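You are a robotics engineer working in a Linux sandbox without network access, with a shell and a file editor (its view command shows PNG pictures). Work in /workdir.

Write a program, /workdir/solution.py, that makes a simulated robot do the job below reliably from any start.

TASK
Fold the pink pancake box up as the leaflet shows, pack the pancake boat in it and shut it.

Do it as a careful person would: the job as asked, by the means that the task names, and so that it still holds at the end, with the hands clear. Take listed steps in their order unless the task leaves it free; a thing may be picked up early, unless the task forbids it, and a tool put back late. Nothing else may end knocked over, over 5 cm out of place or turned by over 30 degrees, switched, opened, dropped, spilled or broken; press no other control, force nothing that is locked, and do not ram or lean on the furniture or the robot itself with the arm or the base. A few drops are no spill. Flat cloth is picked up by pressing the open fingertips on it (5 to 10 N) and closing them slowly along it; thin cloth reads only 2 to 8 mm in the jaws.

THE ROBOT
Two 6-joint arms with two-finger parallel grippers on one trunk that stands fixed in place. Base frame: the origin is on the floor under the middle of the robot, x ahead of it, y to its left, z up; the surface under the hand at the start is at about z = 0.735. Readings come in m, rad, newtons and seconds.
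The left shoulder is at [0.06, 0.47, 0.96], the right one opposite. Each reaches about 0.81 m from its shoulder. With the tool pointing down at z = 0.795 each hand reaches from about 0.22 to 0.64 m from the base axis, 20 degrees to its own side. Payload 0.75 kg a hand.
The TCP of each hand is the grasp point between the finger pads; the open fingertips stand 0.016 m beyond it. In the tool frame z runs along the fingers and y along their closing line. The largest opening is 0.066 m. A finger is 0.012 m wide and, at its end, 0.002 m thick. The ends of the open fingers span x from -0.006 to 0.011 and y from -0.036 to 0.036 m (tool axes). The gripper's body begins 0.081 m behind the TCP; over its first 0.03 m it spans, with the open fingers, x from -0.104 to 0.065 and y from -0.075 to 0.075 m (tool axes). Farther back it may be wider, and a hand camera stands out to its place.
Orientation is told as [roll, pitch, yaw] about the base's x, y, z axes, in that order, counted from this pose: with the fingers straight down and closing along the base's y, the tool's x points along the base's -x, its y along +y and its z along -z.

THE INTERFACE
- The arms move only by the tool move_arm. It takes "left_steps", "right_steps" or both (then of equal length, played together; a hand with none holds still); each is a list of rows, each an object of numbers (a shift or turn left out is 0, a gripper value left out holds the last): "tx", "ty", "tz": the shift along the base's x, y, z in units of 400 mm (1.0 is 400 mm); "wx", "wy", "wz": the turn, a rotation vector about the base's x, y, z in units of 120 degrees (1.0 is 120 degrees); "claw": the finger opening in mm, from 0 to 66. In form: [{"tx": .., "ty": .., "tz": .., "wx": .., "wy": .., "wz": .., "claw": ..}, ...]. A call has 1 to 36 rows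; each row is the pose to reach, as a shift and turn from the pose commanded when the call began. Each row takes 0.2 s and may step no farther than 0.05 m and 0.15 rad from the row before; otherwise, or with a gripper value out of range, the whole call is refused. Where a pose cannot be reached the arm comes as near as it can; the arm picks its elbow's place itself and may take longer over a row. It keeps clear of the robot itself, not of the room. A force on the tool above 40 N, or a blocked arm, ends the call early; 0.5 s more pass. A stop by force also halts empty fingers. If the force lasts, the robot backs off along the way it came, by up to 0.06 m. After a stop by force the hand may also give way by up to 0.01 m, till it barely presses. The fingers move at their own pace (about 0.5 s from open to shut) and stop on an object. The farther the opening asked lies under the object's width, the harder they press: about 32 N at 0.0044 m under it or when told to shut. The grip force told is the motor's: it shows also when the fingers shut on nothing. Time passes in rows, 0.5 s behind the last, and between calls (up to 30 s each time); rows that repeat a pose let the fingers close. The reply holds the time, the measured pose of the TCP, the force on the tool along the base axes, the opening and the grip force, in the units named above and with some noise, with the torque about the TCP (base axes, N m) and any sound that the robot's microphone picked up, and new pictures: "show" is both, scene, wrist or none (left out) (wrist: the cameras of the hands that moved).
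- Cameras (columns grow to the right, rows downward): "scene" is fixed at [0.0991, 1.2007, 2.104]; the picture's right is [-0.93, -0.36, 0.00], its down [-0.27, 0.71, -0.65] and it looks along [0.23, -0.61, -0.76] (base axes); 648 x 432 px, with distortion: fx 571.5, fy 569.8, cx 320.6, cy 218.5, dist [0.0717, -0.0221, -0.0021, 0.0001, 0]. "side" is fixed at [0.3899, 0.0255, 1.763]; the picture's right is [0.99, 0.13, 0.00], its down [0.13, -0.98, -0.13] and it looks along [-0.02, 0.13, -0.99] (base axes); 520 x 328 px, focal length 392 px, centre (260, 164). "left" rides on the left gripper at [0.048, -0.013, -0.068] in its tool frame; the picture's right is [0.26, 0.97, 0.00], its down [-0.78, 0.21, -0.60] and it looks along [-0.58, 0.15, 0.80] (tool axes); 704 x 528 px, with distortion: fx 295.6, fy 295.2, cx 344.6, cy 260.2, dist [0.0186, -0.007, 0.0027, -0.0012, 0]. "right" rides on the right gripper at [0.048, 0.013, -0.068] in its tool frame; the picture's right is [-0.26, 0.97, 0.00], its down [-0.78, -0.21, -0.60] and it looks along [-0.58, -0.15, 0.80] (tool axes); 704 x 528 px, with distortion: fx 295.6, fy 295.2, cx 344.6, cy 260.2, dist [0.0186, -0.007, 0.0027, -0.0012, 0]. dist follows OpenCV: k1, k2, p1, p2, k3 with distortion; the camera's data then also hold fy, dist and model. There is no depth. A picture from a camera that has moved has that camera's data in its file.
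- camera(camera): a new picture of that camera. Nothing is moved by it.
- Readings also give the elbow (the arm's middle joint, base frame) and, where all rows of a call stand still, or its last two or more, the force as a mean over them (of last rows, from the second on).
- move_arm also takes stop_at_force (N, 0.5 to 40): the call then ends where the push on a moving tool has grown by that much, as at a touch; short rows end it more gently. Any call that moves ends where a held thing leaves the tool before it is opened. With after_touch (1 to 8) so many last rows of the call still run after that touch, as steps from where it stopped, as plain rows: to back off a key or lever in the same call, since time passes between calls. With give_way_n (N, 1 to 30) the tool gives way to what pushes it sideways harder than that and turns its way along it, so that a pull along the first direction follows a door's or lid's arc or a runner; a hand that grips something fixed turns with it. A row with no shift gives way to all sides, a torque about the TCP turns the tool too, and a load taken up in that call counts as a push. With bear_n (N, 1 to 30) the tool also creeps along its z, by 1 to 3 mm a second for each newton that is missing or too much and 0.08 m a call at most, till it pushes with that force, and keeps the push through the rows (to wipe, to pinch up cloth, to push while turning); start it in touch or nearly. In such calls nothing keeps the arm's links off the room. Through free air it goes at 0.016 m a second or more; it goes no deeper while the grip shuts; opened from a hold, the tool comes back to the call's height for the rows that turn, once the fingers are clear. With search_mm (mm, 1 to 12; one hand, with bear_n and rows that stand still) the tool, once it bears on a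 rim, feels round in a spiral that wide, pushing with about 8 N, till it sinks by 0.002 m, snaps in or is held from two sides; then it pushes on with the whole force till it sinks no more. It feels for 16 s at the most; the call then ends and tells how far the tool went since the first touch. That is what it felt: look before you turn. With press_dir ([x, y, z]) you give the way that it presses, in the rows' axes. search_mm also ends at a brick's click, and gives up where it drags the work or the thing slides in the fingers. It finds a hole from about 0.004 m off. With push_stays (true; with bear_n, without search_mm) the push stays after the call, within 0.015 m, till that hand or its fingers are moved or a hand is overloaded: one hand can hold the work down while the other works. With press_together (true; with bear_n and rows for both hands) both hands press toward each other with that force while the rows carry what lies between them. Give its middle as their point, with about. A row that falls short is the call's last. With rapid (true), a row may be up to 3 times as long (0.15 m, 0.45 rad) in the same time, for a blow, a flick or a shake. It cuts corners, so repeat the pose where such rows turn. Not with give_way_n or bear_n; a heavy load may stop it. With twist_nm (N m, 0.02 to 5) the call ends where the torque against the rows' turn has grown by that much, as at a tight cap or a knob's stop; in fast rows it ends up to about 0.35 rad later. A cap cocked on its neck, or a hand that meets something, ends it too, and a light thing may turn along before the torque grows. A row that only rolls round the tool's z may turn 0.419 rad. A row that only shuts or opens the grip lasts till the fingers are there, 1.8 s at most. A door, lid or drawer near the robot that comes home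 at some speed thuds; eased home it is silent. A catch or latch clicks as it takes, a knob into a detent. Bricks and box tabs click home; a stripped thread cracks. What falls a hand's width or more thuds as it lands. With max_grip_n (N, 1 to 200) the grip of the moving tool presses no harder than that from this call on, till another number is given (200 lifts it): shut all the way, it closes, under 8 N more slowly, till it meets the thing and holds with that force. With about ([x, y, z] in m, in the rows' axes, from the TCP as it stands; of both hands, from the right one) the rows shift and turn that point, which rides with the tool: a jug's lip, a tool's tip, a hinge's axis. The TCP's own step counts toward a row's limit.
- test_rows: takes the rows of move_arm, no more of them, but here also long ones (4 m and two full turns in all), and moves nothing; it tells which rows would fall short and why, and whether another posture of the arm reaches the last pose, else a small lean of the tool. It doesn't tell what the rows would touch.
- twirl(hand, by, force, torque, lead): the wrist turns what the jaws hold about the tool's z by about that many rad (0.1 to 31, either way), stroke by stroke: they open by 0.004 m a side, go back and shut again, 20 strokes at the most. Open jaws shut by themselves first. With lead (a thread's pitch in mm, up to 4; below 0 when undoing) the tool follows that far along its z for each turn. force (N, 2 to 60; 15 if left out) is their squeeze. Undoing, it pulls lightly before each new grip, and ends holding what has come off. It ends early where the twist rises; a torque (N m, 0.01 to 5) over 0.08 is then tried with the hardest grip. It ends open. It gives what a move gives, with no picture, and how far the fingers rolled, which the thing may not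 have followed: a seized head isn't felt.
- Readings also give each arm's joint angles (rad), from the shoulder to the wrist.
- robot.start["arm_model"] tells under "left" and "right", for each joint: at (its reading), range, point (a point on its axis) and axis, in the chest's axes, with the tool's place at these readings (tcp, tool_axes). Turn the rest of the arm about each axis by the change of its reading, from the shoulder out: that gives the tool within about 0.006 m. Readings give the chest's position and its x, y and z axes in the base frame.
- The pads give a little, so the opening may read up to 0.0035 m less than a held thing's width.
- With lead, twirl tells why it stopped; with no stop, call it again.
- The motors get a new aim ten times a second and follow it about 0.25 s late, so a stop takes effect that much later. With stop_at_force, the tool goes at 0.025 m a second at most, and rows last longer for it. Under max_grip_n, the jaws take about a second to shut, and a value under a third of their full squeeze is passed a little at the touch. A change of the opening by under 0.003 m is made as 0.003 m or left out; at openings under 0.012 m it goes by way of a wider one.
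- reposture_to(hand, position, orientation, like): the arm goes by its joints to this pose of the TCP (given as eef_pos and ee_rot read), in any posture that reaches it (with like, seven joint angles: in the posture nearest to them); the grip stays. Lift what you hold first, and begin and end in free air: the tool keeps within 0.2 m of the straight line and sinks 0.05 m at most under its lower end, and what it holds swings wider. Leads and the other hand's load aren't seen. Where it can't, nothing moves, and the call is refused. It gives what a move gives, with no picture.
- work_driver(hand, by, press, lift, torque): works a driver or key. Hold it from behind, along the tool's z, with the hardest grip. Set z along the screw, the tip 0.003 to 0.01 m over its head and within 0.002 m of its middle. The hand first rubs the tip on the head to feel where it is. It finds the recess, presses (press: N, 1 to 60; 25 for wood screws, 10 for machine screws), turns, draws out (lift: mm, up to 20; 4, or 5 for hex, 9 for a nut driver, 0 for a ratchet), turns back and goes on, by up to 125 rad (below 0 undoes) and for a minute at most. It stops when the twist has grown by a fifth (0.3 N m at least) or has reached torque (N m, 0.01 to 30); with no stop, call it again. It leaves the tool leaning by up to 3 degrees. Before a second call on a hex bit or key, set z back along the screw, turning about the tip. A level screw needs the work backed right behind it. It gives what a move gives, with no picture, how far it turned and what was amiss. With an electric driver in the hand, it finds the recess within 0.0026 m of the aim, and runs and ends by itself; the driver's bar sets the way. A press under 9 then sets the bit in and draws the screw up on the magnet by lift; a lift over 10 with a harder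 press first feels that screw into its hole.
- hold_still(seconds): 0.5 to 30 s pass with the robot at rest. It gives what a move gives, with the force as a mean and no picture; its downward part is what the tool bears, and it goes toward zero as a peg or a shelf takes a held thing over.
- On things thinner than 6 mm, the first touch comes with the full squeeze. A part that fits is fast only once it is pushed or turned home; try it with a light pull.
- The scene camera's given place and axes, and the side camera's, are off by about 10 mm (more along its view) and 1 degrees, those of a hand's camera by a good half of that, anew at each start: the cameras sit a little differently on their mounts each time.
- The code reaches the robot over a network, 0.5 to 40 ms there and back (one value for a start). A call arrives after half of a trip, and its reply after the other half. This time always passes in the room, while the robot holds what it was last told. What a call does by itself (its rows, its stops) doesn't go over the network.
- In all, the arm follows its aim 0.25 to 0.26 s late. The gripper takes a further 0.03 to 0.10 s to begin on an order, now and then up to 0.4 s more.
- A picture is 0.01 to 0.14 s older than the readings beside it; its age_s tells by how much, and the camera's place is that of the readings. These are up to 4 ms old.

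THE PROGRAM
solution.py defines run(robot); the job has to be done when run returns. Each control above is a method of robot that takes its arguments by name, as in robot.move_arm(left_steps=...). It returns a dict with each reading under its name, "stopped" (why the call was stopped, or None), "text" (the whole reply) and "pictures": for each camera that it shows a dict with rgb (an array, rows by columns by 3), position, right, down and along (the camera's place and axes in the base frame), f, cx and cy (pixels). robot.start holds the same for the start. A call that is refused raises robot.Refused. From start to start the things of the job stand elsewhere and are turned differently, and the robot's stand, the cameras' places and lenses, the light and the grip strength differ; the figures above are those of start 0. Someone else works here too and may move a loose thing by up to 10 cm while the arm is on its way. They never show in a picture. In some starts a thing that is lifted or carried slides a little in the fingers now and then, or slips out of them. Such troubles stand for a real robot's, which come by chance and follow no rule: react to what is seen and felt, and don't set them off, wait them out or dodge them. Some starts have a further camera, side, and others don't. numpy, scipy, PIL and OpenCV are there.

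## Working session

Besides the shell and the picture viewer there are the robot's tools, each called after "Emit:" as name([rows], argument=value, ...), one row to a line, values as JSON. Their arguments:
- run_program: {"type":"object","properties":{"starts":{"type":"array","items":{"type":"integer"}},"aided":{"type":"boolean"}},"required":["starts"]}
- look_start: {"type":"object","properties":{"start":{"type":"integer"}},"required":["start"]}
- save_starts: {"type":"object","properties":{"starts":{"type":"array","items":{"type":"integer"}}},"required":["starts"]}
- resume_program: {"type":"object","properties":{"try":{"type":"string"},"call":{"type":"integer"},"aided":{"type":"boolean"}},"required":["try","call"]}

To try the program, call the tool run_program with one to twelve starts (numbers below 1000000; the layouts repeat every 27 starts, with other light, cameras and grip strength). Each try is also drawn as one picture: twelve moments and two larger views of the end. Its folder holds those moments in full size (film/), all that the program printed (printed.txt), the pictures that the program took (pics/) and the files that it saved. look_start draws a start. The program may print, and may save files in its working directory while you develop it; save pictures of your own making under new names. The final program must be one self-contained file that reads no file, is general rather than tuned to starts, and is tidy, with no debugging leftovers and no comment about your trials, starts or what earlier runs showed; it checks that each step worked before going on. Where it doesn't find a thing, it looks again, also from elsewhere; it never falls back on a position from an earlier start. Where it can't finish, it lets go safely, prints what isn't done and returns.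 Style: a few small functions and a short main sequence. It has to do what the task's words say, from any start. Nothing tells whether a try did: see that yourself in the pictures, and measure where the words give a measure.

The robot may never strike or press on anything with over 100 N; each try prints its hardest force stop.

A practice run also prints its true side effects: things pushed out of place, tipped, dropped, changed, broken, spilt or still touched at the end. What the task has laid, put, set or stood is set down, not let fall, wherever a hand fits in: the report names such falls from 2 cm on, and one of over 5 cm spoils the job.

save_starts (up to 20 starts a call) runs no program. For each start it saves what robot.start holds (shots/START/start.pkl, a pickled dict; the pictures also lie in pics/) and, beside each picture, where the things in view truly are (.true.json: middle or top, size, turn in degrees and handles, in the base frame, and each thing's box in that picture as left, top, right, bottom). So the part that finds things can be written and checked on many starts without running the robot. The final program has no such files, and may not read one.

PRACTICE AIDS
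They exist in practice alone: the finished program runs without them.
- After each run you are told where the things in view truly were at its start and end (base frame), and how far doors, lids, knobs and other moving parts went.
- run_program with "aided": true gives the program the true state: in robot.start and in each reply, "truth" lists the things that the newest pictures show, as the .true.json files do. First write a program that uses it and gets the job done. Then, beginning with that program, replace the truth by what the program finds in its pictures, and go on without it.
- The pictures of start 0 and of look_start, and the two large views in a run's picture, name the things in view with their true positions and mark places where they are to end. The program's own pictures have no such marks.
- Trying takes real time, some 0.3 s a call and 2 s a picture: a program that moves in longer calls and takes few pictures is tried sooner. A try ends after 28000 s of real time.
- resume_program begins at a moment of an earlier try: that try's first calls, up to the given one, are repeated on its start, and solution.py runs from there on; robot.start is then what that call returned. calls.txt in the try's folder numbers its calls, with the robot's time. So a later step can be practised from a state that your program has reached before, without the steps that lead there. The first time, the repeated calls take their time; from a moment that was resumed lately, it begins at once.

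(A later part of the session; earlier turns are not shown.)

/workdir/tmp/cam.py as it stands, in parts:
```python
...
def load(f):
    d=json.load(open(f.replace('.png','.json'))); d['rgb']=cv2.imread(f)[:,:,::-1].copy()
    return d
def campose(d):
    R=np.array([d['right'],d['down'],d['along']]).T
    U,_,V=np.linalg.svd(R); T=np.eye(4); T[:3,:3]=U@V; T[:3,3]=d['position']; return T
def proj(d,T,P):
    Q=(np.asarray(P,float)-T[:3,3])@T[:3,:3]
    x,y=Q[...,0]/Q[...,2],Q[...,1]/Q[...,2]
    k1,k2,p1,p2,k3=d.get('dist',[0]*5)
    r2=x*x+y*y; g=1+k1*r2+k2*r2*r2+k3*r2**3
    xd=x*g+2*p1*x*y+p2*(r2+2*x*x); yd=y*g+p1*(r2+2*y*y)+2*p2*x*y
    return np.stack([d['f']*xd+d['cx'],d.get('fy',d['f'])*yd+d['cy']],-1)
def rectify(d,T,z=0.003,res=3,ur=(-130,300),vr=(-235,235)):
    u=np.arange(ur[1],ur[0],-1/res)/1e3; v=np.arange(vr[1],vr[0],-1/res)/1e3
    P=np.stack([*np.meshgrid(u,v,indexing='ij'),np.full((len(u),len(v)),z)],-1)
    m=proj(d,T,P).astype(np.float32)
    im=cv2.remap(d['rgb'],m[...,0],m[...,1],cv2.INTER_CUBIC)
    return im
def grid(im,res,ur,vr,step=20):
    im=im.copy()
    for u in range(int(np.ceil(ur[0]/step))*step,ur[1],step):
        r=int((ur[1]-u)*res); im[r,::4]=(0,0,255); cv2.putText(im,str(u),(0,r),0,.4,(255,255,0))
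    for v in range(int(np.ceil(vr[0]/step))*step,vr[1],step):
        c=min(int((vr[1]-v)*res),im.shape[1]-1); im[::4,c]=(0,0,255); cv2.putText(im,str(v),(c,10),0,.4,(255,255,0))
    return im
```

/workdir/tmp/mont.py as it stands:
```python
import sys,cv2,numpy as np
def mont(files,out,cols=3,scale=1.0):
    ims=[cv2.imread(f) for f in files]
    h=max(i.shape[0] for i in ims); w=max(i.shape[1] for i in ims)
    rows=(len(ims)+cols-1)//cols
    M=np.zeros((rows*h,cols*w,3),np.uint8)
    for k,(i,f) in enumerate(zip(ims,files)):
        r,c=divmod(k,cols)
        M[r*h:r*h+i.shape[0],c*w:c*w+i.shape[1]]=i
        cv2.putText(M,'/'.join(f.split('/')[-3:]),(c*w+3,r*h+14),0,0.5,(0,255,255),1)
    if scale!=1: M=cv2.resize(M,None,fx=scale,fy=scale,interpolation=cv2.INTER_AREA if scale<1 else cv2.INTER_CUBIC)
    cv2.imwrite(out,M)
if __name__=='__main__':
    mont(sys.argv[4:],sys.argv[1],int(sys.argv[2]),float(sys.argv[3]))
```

View /workdir/tmp/a.png

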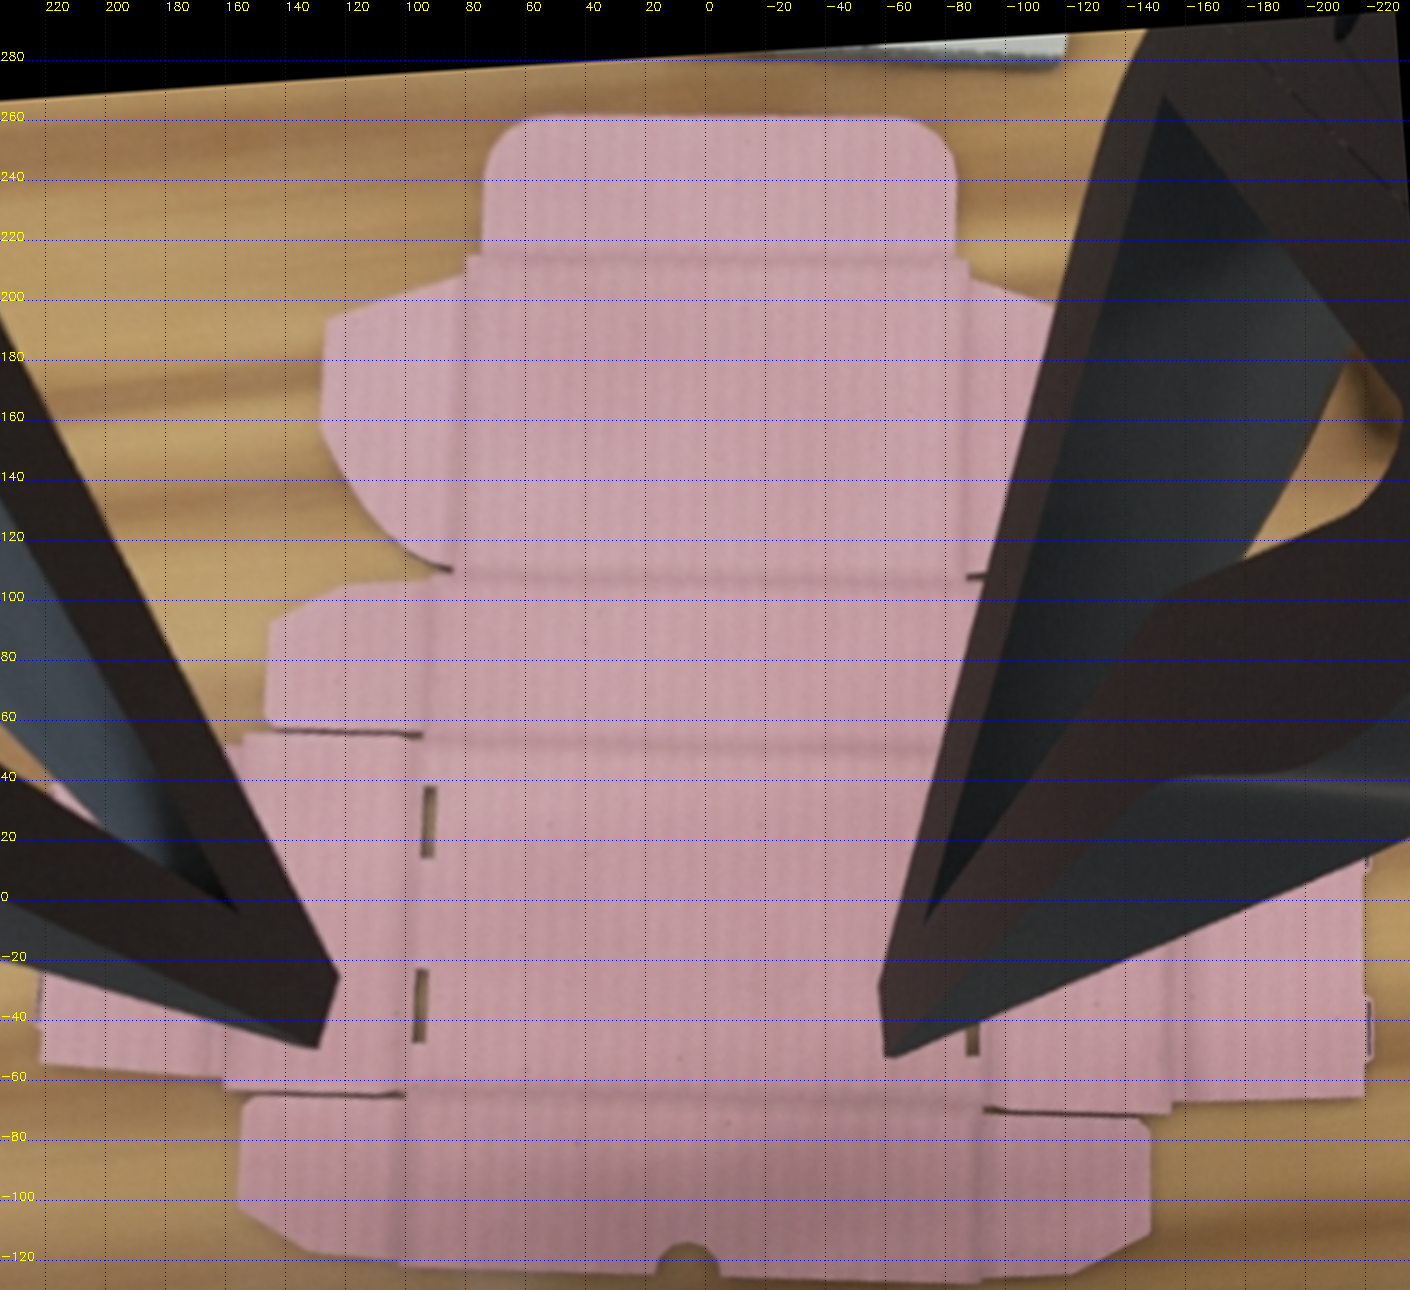

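```bash
cd /workdir/tmp; cat > r1.py <<'E'
from cam import *
from scipy.optimize import least_squares
d=load('../runs/003_start0/pics/002_left.png')
B=np.eye(4);B[:3,:3]=Rot.from_euler('z',-8,degrees=True).as_matrix();B[:3,3]=[.329,.236,.735]
T=np.linalg.inv(B)@campose(d)
c=[((-65,101),(-59.7,95)),((55,94),(59.7,95)),((-70,-92),(-59.7,-95)),((110,84),(117.8,86.9)),((107.5,-87),(117.8,-86.9)),((214.5,79.5),(231.8,86.9)),((213,-87.5),(231.8,-86.9)),((-71,-155),(-59,-156.3)),((-63,160),(-59,156.3))]
A=np.array([[*a,3] for a,b in c])/1e3; Q=np.array([[*b,3] for a,b in c])/1e3
px=proj(d,T,A)
def mk(x):
    S=T.copy(); S[:3,:3]=Rot.from_rotvec(x[:3]).as_matrix()@T[:3,:3]; S[:3,3]+=x[3:]; return S
r=least_squares(lambda x:(proj(d,mk(x),Q)-px).ravel(),np.zeros(6)); print(np.degrees(r.x[:3]),r.x[3:]*1e3,r.fun.round(1))
T=mk(r.x); np.save('T002.npy',T)
im=grid(rectify(d,T),3,(-130,300),(-235,235))
cv2.imwrite('a.png',im[:,:,::-1])
E
python3 r1.py
```

```text
[ 1.0014105  -2.96923501  1.47726322] [-6.50957758 -8.43621366 -3.21717374] [-0.9  0.4  0.8 -1.2 -0.3  0.2  0.2 -0.8  1.  -0.9 -0.5  0.4 -0.4  0.5
 -0.5  0.2  0.9  1.1]
```

View /workdir/tmp/a.png

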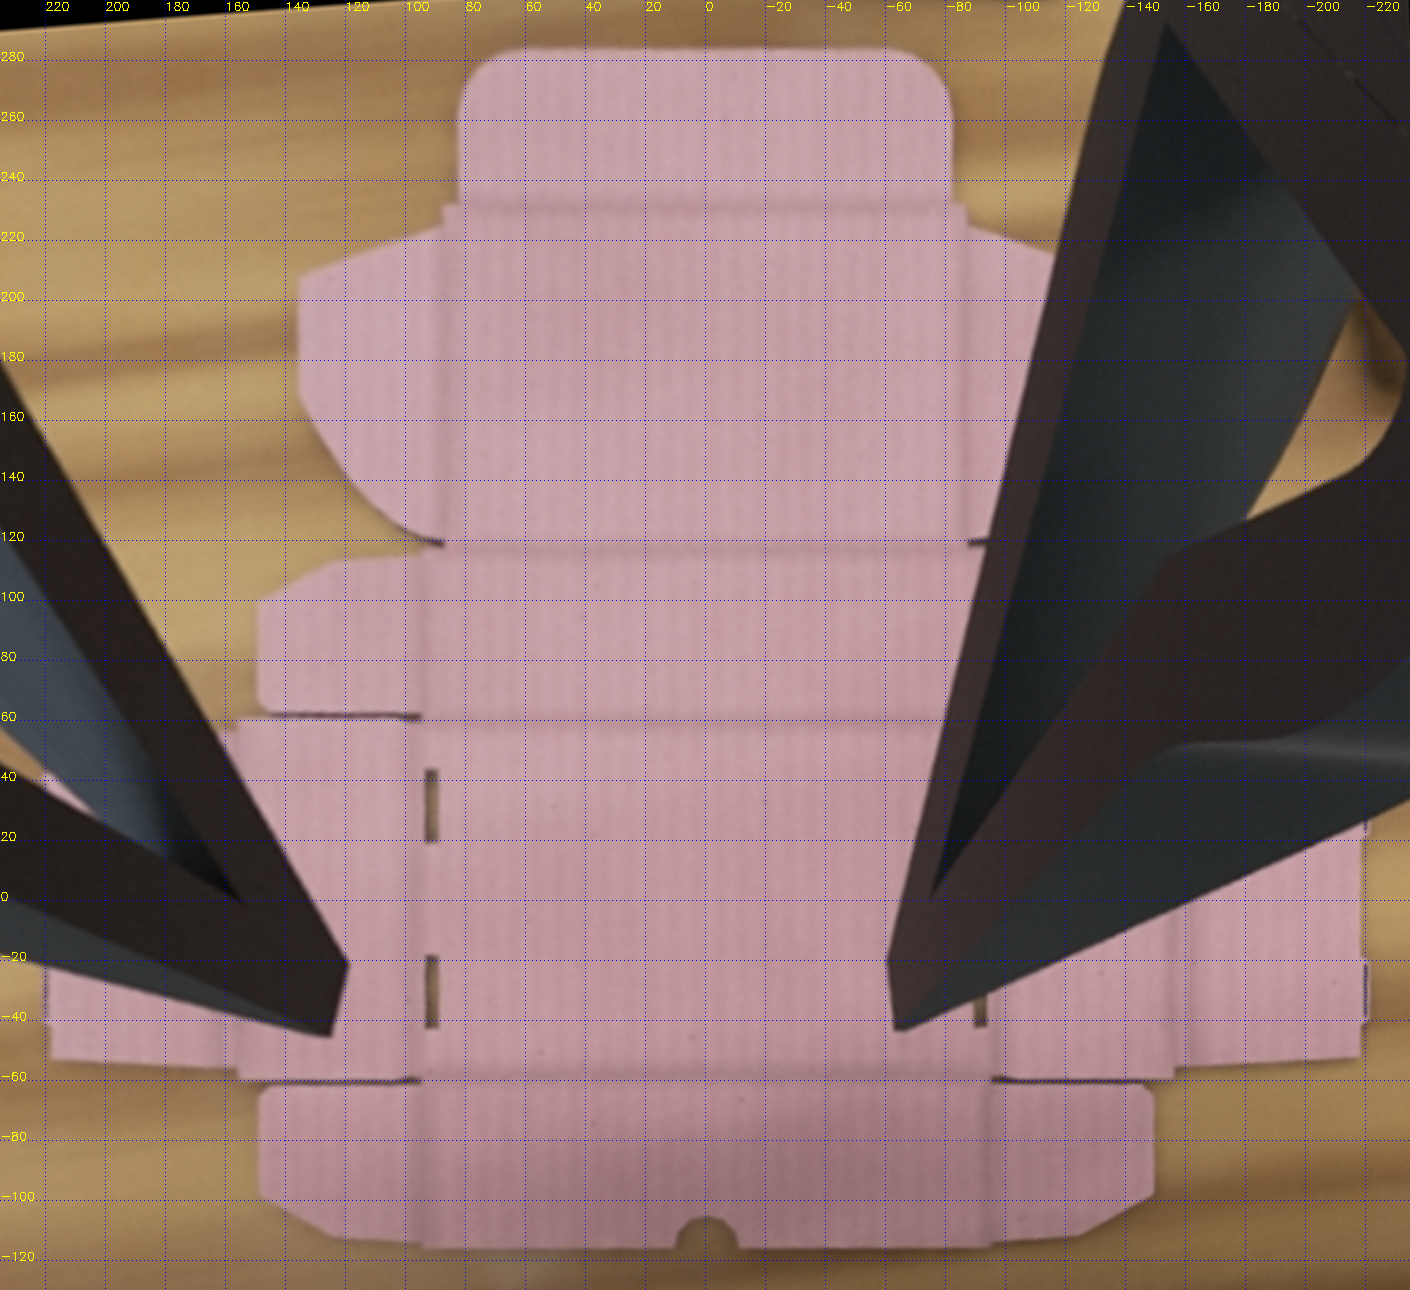

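```bash
cd /workdir
cd tmp; cat > fit.py <<'E'
from cam import *
from scipy.ndimage import map_coordinates
HALF=[(-116.8,10.5),(-116.8,95),None,(-115,95),(-113,124),(-99,149.5),(-65,149.5),None,(-56,163),(-53,218.5),(-43,218.5),None,(-19,218.5),(19,218.5),None,(43,218.5),(53,218.5),(56,163),None,
 (65,149.5),(99,149.5),(113,124),(114.5,104),None,(128,107),(142,119),(168,135.5),(207.5,135.5),(225,87),None,(233,82.5),(260,82.5),(272,79.4),(280.4,71),(283.5,59.5),(283.5,0)]
def outline(step=6):
    P=[];N=[]
    for a,b in zip(HALF,HALF[1:]):
        if a is None or b is None: continue
        a=np.array(a,float);b=np.array(b,float);L=np.linalg.norm(b-a);n=max(1,int(L/step));t=(b-a)/L
        for k in range(n):
            p=a+(b-a)*(k+.5)/n; nn=np.array([-t[1],t[0]])
            for s in(1,-1): P.append([p[0],s*p[1],3]);N.append([nn[0],s*nn[1],0])
    for su in(1,-1):
      for s in(1,-1):
        for u in (23,28,33,38):
            P+= [[su*u,s*89,3],[su*u,s*93.5,3]];N+=[[0,s,0],[0,-s,0]]
    return np.array(P)/1e3,np.array(N)
P,N=outline()
def pinkness(rgb):
    f=cv2.GaussianBlur(rgb.astype(np.float32),(0,0),.8)+8
    return f
def edges(d,T,img,rng,P=P,N=N):
    p=proj(d,T,P); n=proj(d,T,P+N*.001)-p
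    tv=np.cross(N,[0,0,1]); t=proj(d,T,P+tv*.001)-p; t/=np.linalg.norm(t,axis=1)[:,None]
    nn=np.stack([t[:,1],-t[:,0]],1); nn*=np.sign((nn*n).sum(1))[:,None]
    s=np.arange(-rng-3,rng+3.01,.5)
    q=p[:,None]+nn[:,None]*s[None,:,None]
    H,W=img.shape[:2]
    ok=(q[...,0].min(1)>1)&(q[...,0].max(1)<W-2)&(q[...,1].min(1)>1)&(q[...,1].max(1)<H-2)&(((P-T[:3,3])@T[:3,2])>.02)
    c=np.stack([map_coordinates(img[...,k],[q[...,1],q[...,0]],order=1) for k in range(3)],-1)
    B=c[...,2]
    g=(B[:,:-2]-B[:,2:])[:,5:-5]
    ins=c[:,:-12]; out=c[:,12:]
    pink=(np.log(ins[...,2]/ins[...,1])>-.2)&(np.log(ins[...,0]/ins[...,1])>.1)&(ins[...,0]>90)
    wood=(out[...,0]>70)
    sc=g*pink*wood
    k=sc.argmax(1); i=np.arange(len(k)); ok&=sc[i,k]>5
    k=np.clip(k,1,g.shape[1]-2)
    den=g[i,k-1]-2*g[i,k]+g[i,k+1]
    off=s[6:-6][k]+np.clip(.25*(g[i,k-1]-g[i,k+1])/np.where(np.abs(den)<1e-6,-1e-6,den),-.5,.5)
    return ok,p+nn*off[:,None],nn
def bump(T,x):
    S=T.copy(); S[:3,:3]=Rot.from_rotvec(x[:3]).as_matrix()@T[:3,:3]; S[:3,3]+=x[3:]; return S
from scipy.optimize import least_squares
def fit(d,T):
    img=pinkness(d['rgb'])
    for rng in (35,25,15,8,4,3):
        ok,q,nn=edges(d,T,img,rng)
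        r=least_squares(lambda x:np.r_[((proj(d,bump(T,x),P[ok])-q[ok])*nn[ok]).sum(1),x[:3]*rng*2,x[3:]*rng*10],np.zeros(6),loss='cauchy',f_scale=max(.5,rng/6),x_scale=[1,1,1,.3,.3,.3])
        T=bump(T,r.x)
    res=r.fun[:-6]
    return T,ok,res
def draw(d,T,ok):
    im=d['rgb'][:,:,::-1].copy()
    for p,o in zip(proj(d,T,P),ok):
        if np.abs(p).max()<5000: cv2.circle(im,tuple(np.round(p).astype(int)),1,(0,255,0) if o else (0,0,255),-1)
    return im
if __name__=='__main__':
    B=np.eye(4);B[:3,:3]=Rot.from_euler('z',-8,degrees=True).as_matrix();B[:3,3]=[.329,.236,.735]
    ims=[]
    for n in ['000_left','002_left','003_left','004_left','005_left','006_left','007_left','009_right','010_right']:
        d=load(f'../runs/003_start0/pics/{n}.png'); T0=np.linalg.inv(B)@campose(d)
        T,ok,res=fit(d,T0)
        print(n,ok.sum(),np.median(np.abs(res)).round(2),Rot.from_matrix(T[:3,:3]@T0[:3,:3].T).as_rotvec(degrees=True).round(1),((T-T0)[:3,3]*1e3).round(1))
        ims.append(draw(d,T,ok))
    cv2.imwrite('a.png',cv2.resize(np.vstack([np.hstack(ims[i:i+3]) for i in(0,3,6)]),None,fx=.65,fy=.65,interpolation=cv2.INTER_AREA))
E
python3 fit.py
```

```text
000_left 95 0.15 [ 0.9 -2.6  1.3] [-5.5 -8.3 -2.4]
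002_left 172 0.16 [ 1.  -2.9  1.4] [-7.  -8.4 -2.8]
003_left 133 0.19 [ 0.9 -2.9  1.4] [-7.9 -9.4 -2.4]
004_left 103 0.17 [ 0.6 -2.3  1. ] [-4.8 -6.2 -0.7]
005_left 121 0.15 [-0.6 -2.2  0.6] [-6.2 -8.3  0.9]
006_left 77 0.19 [-0.2 -2.4  0.7] [-7.  -9.7  0.6]
007_left 76 0.11 [-1.1 -2.7  1.3] [ -7.7 -10.   -1.1]
009_right 144 0.14 [ 0.1 -2.1  1.7] [ 5.1  3.5 -6.3]
010_right 202 0.09 [ 0.7 -0.7  2.5] [ 5.2  9.3 -2.7]/workdir/tmp/fit.py:34: RuntimeWarning: invalid value encountered in divide
  pink=(np.log(ins[...,2]/ins[...,1])>-.2)&(np.log(ins[...,0]/ins[...,1])>.1)&(ins[...,0]>90)
```

View /workdir/tmp/a.png

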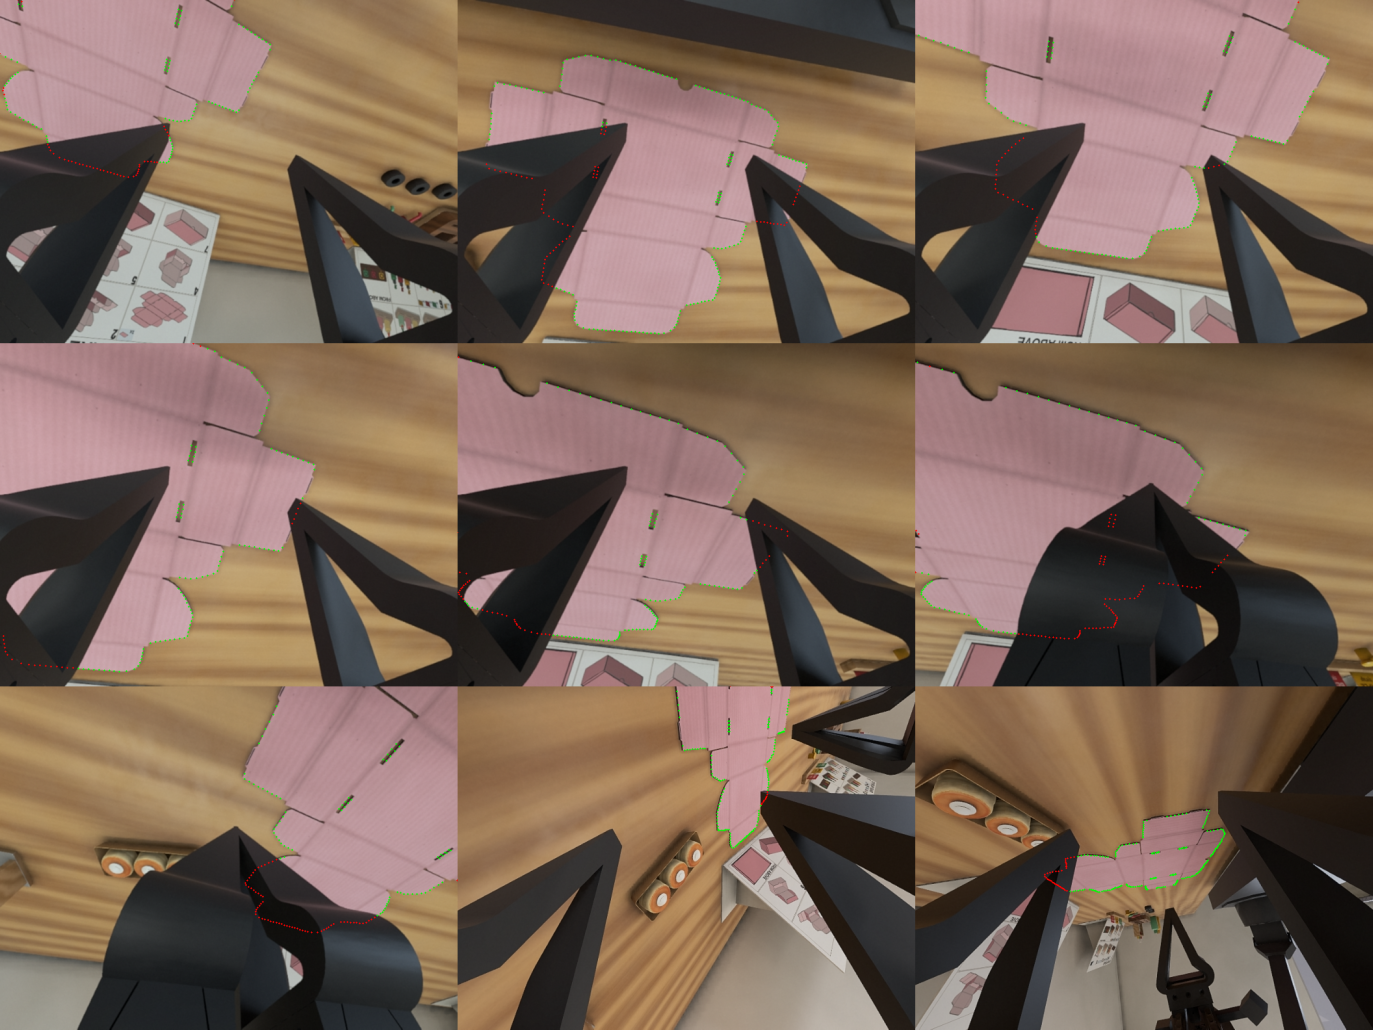

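```bash
cd /workdir; cat > solution.py <<'E'
import numpy as np, time, os, pickle
from scipy.spatial.transform import Rotation as Rot
R0=np.diag([-1.,1,-1])
def pose(r,h): return np.array(r[h+'_eef_pos']), Rot.from_euler('xyz',r[h+'_ee_rot']).as_matrix()@R0
def rows(p0,Ra,p1,Rb,claw=None):
    w=Rot.from_matrix(Rb@Ra.T).as_rotvec(); d=p1-p0
    n=max(1,int(np.ceil(max(np.linalg.norm(d)/.04,np.linalg.norm(w)/.12))))
    out=[]
    for i in list(range(1,n+1))+[n,n]:
        a=d*i/n/.4;b=w*i/n/np.radians(120)
        out.append(dict(tx=a[0],ty=a[1],tz=a[2],wx=b[0],wy=b[1],wz=b[2]))
        if claw is not None: out[-1]['claw']=claw
    return out
def run(robot):
    s=robot.start
    box=[t for t in s['truth'] if t['name']=='pink pancake box'][0]
    c=np.array(box['centre'])
    cmd={h:pose(s,h) for h in('left','right')}
    log=[]
    def go(h,p,R,claw=None,show=None):
        kw={h+'_steps':rows(*cmd[h],np.array(p),R,claw)}
        if robot.test_rows(**kw)['text']!='every row is in reach': return None
        if show: kw['show']=show
        r=robot.move_arm(**kw); cmd[h]=(np.array(p),R)
        log.append((h,cmd[h],r))
        if r['stopped']: print(r['stopped'])
        return r
    E=lambda r,p,y:Rot.from_euler('xyz',[r,p,y],degrees=True).as_matrix()@R0
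    rng=np.random.default_rng(0)
    for h,o,sg in(('left','right',1),('right','left',-1)):
        go(o,[.33,-sg*.42,1.05],E(0,0,0))
        go(h,c+[0,0,.2],E(0,0,0))
        for cl in (0,20,40,66): go(h,c+[0,0,.2],E(0,0,0),claw=cl); go(h,c+[0,0,.2],E(0,0,0),claw=cl,show='wrist')
        n=0
        while n<28:
            R=Rot.from_euler('xy',[rng.uniform(-40,40),rng.uniform(-25,35)],degrees=True).as_matrix()@E(0,0,rng.uniform(-100,100))
            tgt=c+[rng.uniform(0,.12),rng.uniform(-.1,.1),0]
            p=tgt-R[:,2]*rng.uniform(.08,.16)
            if p[0]<.28: continue
            if go(h,p,R,show='wrist'): n+=1
    pickle.dump((s,log),open('log.pkl','wb'))
E
```

```text
(no output)
```

Emit:
run_program(starts=[9,8,22], aided=true)

```text
start 9: the program ran to its end; ended at 204 s after 218 calls; force stops 0; side effects: none; picture: runs/004_start9/film.png
truly, at the start (base frame, m): pink pancake box middle [0.319, 0.094, 0.736], turned -94.0 degrees; pancake boat middle [0.505, -0.176, 0.753], turned -10.0 degrees; pink pancake box inside top [0.323, 0.093, 0.738], turned -94.0 degrees; pink pancake box right inner wall middle [0.306, -0.098, 0.736], turned to 0.0 degrees (shut 90.0, open 0.0); pink pancake box left back ear middle [0.414, 0.208, 0.736], turned to 0.0 degrees (shut 90.0, open 0.0); pink pancake box left outer wall middle [0.328, 0.221, 0.736], turned to -0.0 degrees (shut 90.0, open 0.0); pink pancake box right wall top middle [0.308, -0.066, 0.736], turned to 0.0 degrees (shut 90.0, open 0.0); pink pancake box left wall top middle [0.33, 0.253, 0.736], turned to 0.0 degrees (shut 90.0, open 0.0); pink pancake box right outer wall middle [0.31, -0.034, 0.736], turned to -0.0 degrees (shut 90.0, open 0.0); pink pancake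 box left inner wall middle [0.332, 0.285, 0.736], turned to 0.0 degrees (shut 90.0, open 0.0); pink pancake box back wall middle [0.407, 0.087, 0.736], turned to -0.0 degrees (shut 90.0, open 0.0); pink pancake box right back ear middle [0.397, -0.033, 0.736], turned to 0.0 degrees (shut 90.0, open 0.0); pink pancake box left front ear middle [0.241, 0.22, 0.736], turned to -0.0 degrees (shut 90.0, open 0.0); pink pancake box left lid wing middle [0.501, 0.19, 0.736], turned to 0.0 degrees (shut 90.0, open 0.0); pink pancake box right front ear middle [0.224, -0.021, 0.736], turned to -0.0 degrees (shut 90.0, open 0.0); pink pancake box front wall middle [0.231, 0.1, 0.736], turned to 0.0 degrees (shut 90.0, open 0.0)
truly, at the end (base frame, m): pink pancake box middle [0.319, 0.094, 0.736], turned -94.0 degrees; pancake boat middle [0.505, -0.176, 0.753], turned -10.0 degrees; pink pancake box inside top [0.323, 0.093, 0.738], turned -94.0 degrees; pink pancake box front wall middle [0.231, 0.1, 0.736], turned to 0.0 degrees (shut 90.0, open 0.0); pink pancake box right outer wall middle [0.31, -0.034, 0.736], turned to -0.0 degrees (shut 90.0, open 0.0); pink pancake box back wall middle [0.407, 0.087, 0.736], turned to -0.0 degrees (shut 90.0, open 0.0); pink pancake box right front ear middle [0.224, -0.021, 0.736], turned to -0.0 degrees (shut 90.0, open 0.0); pink pancake box right wall top middle [0.308, -0.066, 0.736], turned to 0.0 degrees (shut 90.0, open 0.0); pink pancake box right back ear middle [0.397, -0.033, 0.736], turned to 0.0 degrees (shut 90.0, open 0.0); pink pancake box left outer wall middle [0.328, 0.221, 0.736], turned to -0.0 degrees (shut 90.0, open 0.0); pink pancake box left front ear middle [0.241, 0.22, 0.736], turned to -0.0 degrees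 (shut 90.0, open 0.0); pink pancake box right inner wall middle [0.306, -0.098, 0.736], turned to 0.0 degrees (shut 90.0, open 0.0); pink pancake box left back ear middle [0.414, 0.208, 0.736], turned to 0.0 degrees (shut 90.0, open 0.0); pink pancake box left wall top middle [0.33, 0.253, 0.736], turned to 0.0 degrees (shut 90.0, open 0.0); pink pancake box lid middle [0.493, 0.082, 0.736], turned to -0.0 degrees (shut 90.0, open 0.0); pink pancake box right lid wing middle [0.487, -0.027, 0.736], turned to 0.0 degrees (shut 90.0, open 0.0)
truly, parts that move: pink pancake box right inner wall turns from 90 (shut) to 0 (open) degrees: 0 at the start, 0 to 0 on the way, 0 at the end; pink pancake box left back ear turns from 90 (shut) to 0 (open) degrees: 0 at the start, 0 to 0 on the way, 0 at the end; pink pancake box left outer wall turns from 90 (shut) to 0 (open) degrees: -0 at the start, -0 to -0 on the way, -0 at the end; pink pancake box right wall top turns from 90 (shut) to 0 (open) degrees: 0 at the start, 0 to 0 on the way, 0 at the end; pink pancake box left wall top turns from 90 (shut) to 0 (open) degrees: 0 at the start, 0 to 0 on the way, 0 at the end; pink pancake box right outer wall turns from 90 (shut) to 0 (open) degrees: -0 at the start, -0 to -0 on the way, -0 at the end; pink pancake box left inner wall turns from 90 (shut) to 0 (open) degrees: 0 at the start, 0 to 0 on the way, 0 at the end; pink pancake box back wall turns from 90 (shut) to 0 (open) degrees: -0 at the start, -0 to -0 on the way, -0 at the end

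start 8: the program ran to its end; ended at 233 s after 239 calls; force stops 0; side effects: none; picture: runs/004_start8/film.png
truly, at the start (base frame, m): pink pancake box middle [0.347, -0.001, 0.736], turned -94.0 degrees; pancake boat middle [0.487, -0.269, 0.753], turned -60.0 degrees; pink pancake box inside top [0.351, -0.001, 0.738], turned -94.0 degrees; pink pancake box right inner wall middle [0.332, -0.192, 0.736], turned to 0.0 degrees (shut 90.0, open 0.0); pink pancake box right wall top middle [0.335, -0.16, 0.736], turned to 0.0 degrees (shut 90.0, open 0.0); pink pancake box right outer wall middle [0.337, -0.128, 0.736], turned to -0.0 degrees (shut 90.0, open 0.0); pink pancake box right back ear middle [0.424, -0.128, 0.736], turned to 0.0 degrees (shut 90.0, open 0.0); pink pancake box left outer wall middle [0.356, 0.127, 0.736], turned to -0.0 degrees (shut 90.0, open 0.0); pink pancake box right front ear middle [0.251, -0.115, 0.736], turned to -0.0 degrees (shut 90.0, open 0.0); pink pancake box left wall top middle [0.358, 0.159, 0.736], turned to 0.0 degrees (shut 90.0, open 0.0); pink pancake box left front ear middle [0.269, 0.127, 0.736], turned to -0.0 degrees (shut 90.0, open 0.0); pink pancake box right lid wing middle [0.514, -0.122, 0.736], turned to 0.0 degrees (shut 90.0, open 0.0); pink pancake box left inner wall middle [0.361, 0.191, 0.736], turned to 0.0 degrees (shut 90.0, open 0.0); pink pancake box left back ear middle [0.442, 0.114, 0.736], turned to 0.0 degrees (shut 90.0, open 0.0); pink pancake box front wall middle [0.259, 0.006, 0.736], turned to 0.0 degrees (shut 90.0, open 0.0); pink pancake box back wall middle [0.434, -0.007, 0.736], turned to -0.0 degrees (shut 90.0, open 0.0)
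truly, at the end (base frame, m): pink pancake box middle [0.347, -0.001, 0.736], turned -94.0 degrees; pancake boat middle [0.487, -0.269, 0.753], turned -60.0 degrees; pink pancake box inside top [0.351, -0.001, 0.738], turned -94.0 degrees; pink pancake box front wall middle [0.259, 0.006, 0.736], turned to 0.0 degrees (shut 90.0, open 0.0); pink pancake box back wall middle [0.434, -0.007, 0.736], turned to -0.0 degrees (shut 90.0, open 0.0); pink pancake box right outer wall middle [0.337, -0.128, 0.736], turned to -0.0 degrees (shut 90.0, open 0.0); pink pancake box right front ear middle [0.251, -0.115, 0.736], turned to -0.0 degrees (shut 90.0, open 0.0); pink pancake box right back ear middle [0.424, -0.128, 0.736], turned to 0.0 degrees (shut 90.0, open 0.0); pink pancake box left outer wall middle [0.356, 0.127, 0.736], turned to -0.0 degrees (shut 90.0, open 0.0); pink pancake box right wall top middle [0.335, -0.16, 0.736], turned to 0.0 degrees (shut 90.0, open 0.0); pink pancake box left front ear middle [0.269, 0.127, 0.736], turned to -0.0 degrees (shut 90.0, open 0.0); pink pancake box left back ear middle [0.442, 0.114, 0.736], turned to 0.0 degrees (shut 90.0, open 0.0); pink pancake box right inner wall middle [0.332, -0.192, 0.736], turned to 0.0 degrees (shut 90.0, open 0.0); pink pancake box left wall top middle [0.358, 0.159, 0.736], turned to 0.0 degrees (shut 90.0, open 0.0); pink pancake box lid middle [0.521, -0.013, 0.736], turned to -0.0 degrees (shut 90.0, open 0.0); pink pancake box right lid wing middle [0.514, -0.122, 0.736], turned to 0.0 degrees (shut 90.0, open 0.0)
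truly, parts that move: pink pancake box right inner wall turns from 90 (shut) to 0 (open) degrees: 0 at the start, 0 to 0 on the way, 0 at the end; pink pancake box right wall top turns from 90 (shut) to 0 (open) degrees: 0 at the start, 0 to 0 on the way, 0 at the end; pink pancake box right outer wall turns from 90 (shut) to 0 (open) degrees: -0 at the start, -0 to -0 on the way, -0 at the end; pink pancake box right back ear turns from 90 (shut) to 0 (open) degrees: 0 at the start, 0 to 0 on the way, 0 at the end; pink pancake box left outer wall turns from 90 (shut) to 0 (open) degrees: -0 at the start, -0 to -0 on the way, -0 at the end; pink pancake box right front ear turns from 90 (shut) to 0 (open) degrees: -0 at the start, -0 to -0 on the way, -0 at the end; pink pancake box left wall top turns from 90 (shut) to 0 (open) degrees: 0 at the start, 0 to 0 on the way, 0 at the end; pink pancake box left front ear turns from 90 (shut) to 0 (open) degrees: -0 at the start, -0 to -0 on the way, -0 at the end

start 22: the program ran to its end; ended at 216 s after 214 calls; force stops 0; side effects: none; picture: runs/004_start22/film.png
truly, at the start (base frame, m): pink pancake box middle [0.307, 0.089, 0.736], turned -94.0 degrees; pancake boat middle [0.501, -0.169, 0.753], turned -156.0 degrees; pink pancake box inside top [0.311, 0.088, 0.738], turned -94.0 degrees; pink pancake box left back ear middle [0.402, 0.203, 0.736], turned to 0.0 degrees (shut 90.0, open 0.0); pink pancake box left outer wall middle [0.316, 0.216, 0.736], turned to -0.0 degrees (shut 90.0, open 0.0); pink pancake box back wall middle [0.395, 0.083, 0.736], turned to -0.0 degrees (shut 90.0, open 0.0); pink pancake box right inner wall middle [0.294, -0.103, 0.736], turned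 to 0.0 degrees (shut 90.0, open 0.0); pink pancake box left wall top middle [0.318, 0.248, 0.736], turned to 0.0 degrees (shut 90.0, open 0.0); pink pancake box right wall top middle [0.296, -0.071, 0.736], turned to 0.0 degrees (shut 90.0, open 0.0); pink pancake box left lid wing middle [0.49, 0.185, 0.736], turned to 0.0 degrees (shut 90.0, open 0.0); pink pancake box right outer wall middle [0.298, -0.039, 0.736], turned to -0.0 degrees (shut 90.0, open 0.0); pink pancake box left inner wall middle [0.32, 0.28, 0.736], turned to 0.0 degrees (shut 90.0, open 0.0); pink pancake box right back ear middle [0.385, -0.038, 0.736], turned to 0.0 degrees (shut 90.0, open 0.0); pink pancake box lid middle [0.481, 0.077, 0.736], turned to -0.0 degrees (shut 90.0, open 0.0); pink pancake box left front ear middle [0.229, 0.215, 0.736], turned to -0.0 degrees (shut 90.0, open 0.0); pink pancake box right front ear middle [0.212, -0.026, 0.736], turned to -0.0 degrees (shut 90.0, open 0.0)
truly, at the end (base frame, m): pink pancake box middle [0.307, 0.089, 0.736], turned -94.0 degrees; pancake boat middle [0.501, -0.169, 0.753], turned -156.0 degrees; pink pancake box inside top [0.311, 0.088, 0.738], turned -94.0 degrees; pink pancake box right back ear middle [0.385, -0.038, 0.736], turned to 0.0 degrees (shut 90.0, open 0.0); pink pancake box right outer wall middle [0.298, -0.039, 0.736], turned to -0.0 degrees (shut 90.0, open 0.0); pink pancake box back wall middle [0.395, 0.083, 0.736], turned to -0.0 degrees (shut 90.0, open 0.0); pink pancake box right wall top middle [0.296, -0.071, 0.736], turned to 0.0 degrees (shut 90.0, open 0.0); pink pancake box right inner wall middle [0.294, -0.103, 0.736], turned to 0.0 degrees (shut 90.0, open 0.0); pink pancake box right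 front ear middle [0.212, -0.026, 0.736], turned to -0.0 degrees (shut 90.0, open 0.0); pink pancake box right lid wing middle [0.475, -0.032, 0.736], turned to 0.0 degrees (shut 90.0, open 0.0); pink pancake box front wall middle [0.22, 0.095, 0.736], turned to 0.0 degrees (shut 90.0, open 0.0); pink pancake box lid middle [0.481, 0.077, 0.736], turned to -0.0 degrees (shut 90.0, open 0.0); pink pancake box left back ear middle [0.402, 0.203, 0.736], turned to 0.0 degrees (shut 90.0, open 0.0); pink pancake box left outer wall middle [0.316, 0.216, 0.736], turned to -0.0 degrees (shut 90.0, open 0.0); pink pancake box left lid wing middle [0.49, 0.185, 0.736], turned to 0.0 degrees (shut 90.0, open 0.0); pink pancake box tuck flap middle [0.564, 0.071, 0.736], turned to -0.0 degrees (shut 90.0, open 0.0)
truly, parts that move: pink pancake box left back ear turns from 90 (shut) to 0 (open) degrees: 0 at the start, 0 to 0 on the way, 0 at the end; pink pancake box left outer wall turns from 90 (shut) to 0 (open) degrees: -0 at the start, -0 to -0 on the way, -0 at the end; pink pancake box back wall turns from 90 (shut) to 0 (open) degrees: -0 at the start, -0 to -0 on the way, -0 at the end; pink pancake box right inner wall turns from 90 (shut) to 0 (open) degrees: 0 at the start, 0 to 0 on the way, 0 at the end; pink pancake box left wall top turns from 90 (shut) to 0 (open) degrees: 0 at the start, 0 to 0 on the way, 0 at the end; pink pancake box right wall top turns from 90 (shut) to 0 (open) degrees: 0 at the start, 0 to 0 on the way, 0 at the end; pink pancake box left lid wing turns from 90 (shut) to 0 (open) degrees: 0 at the start, 0 to 0 on the way, 0 at the end; pink pancake box right outer wall turns from 90 (shut) to 0 (open) degrees: -0 at the start, -0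 to -0 on the way, -0 at the end
```

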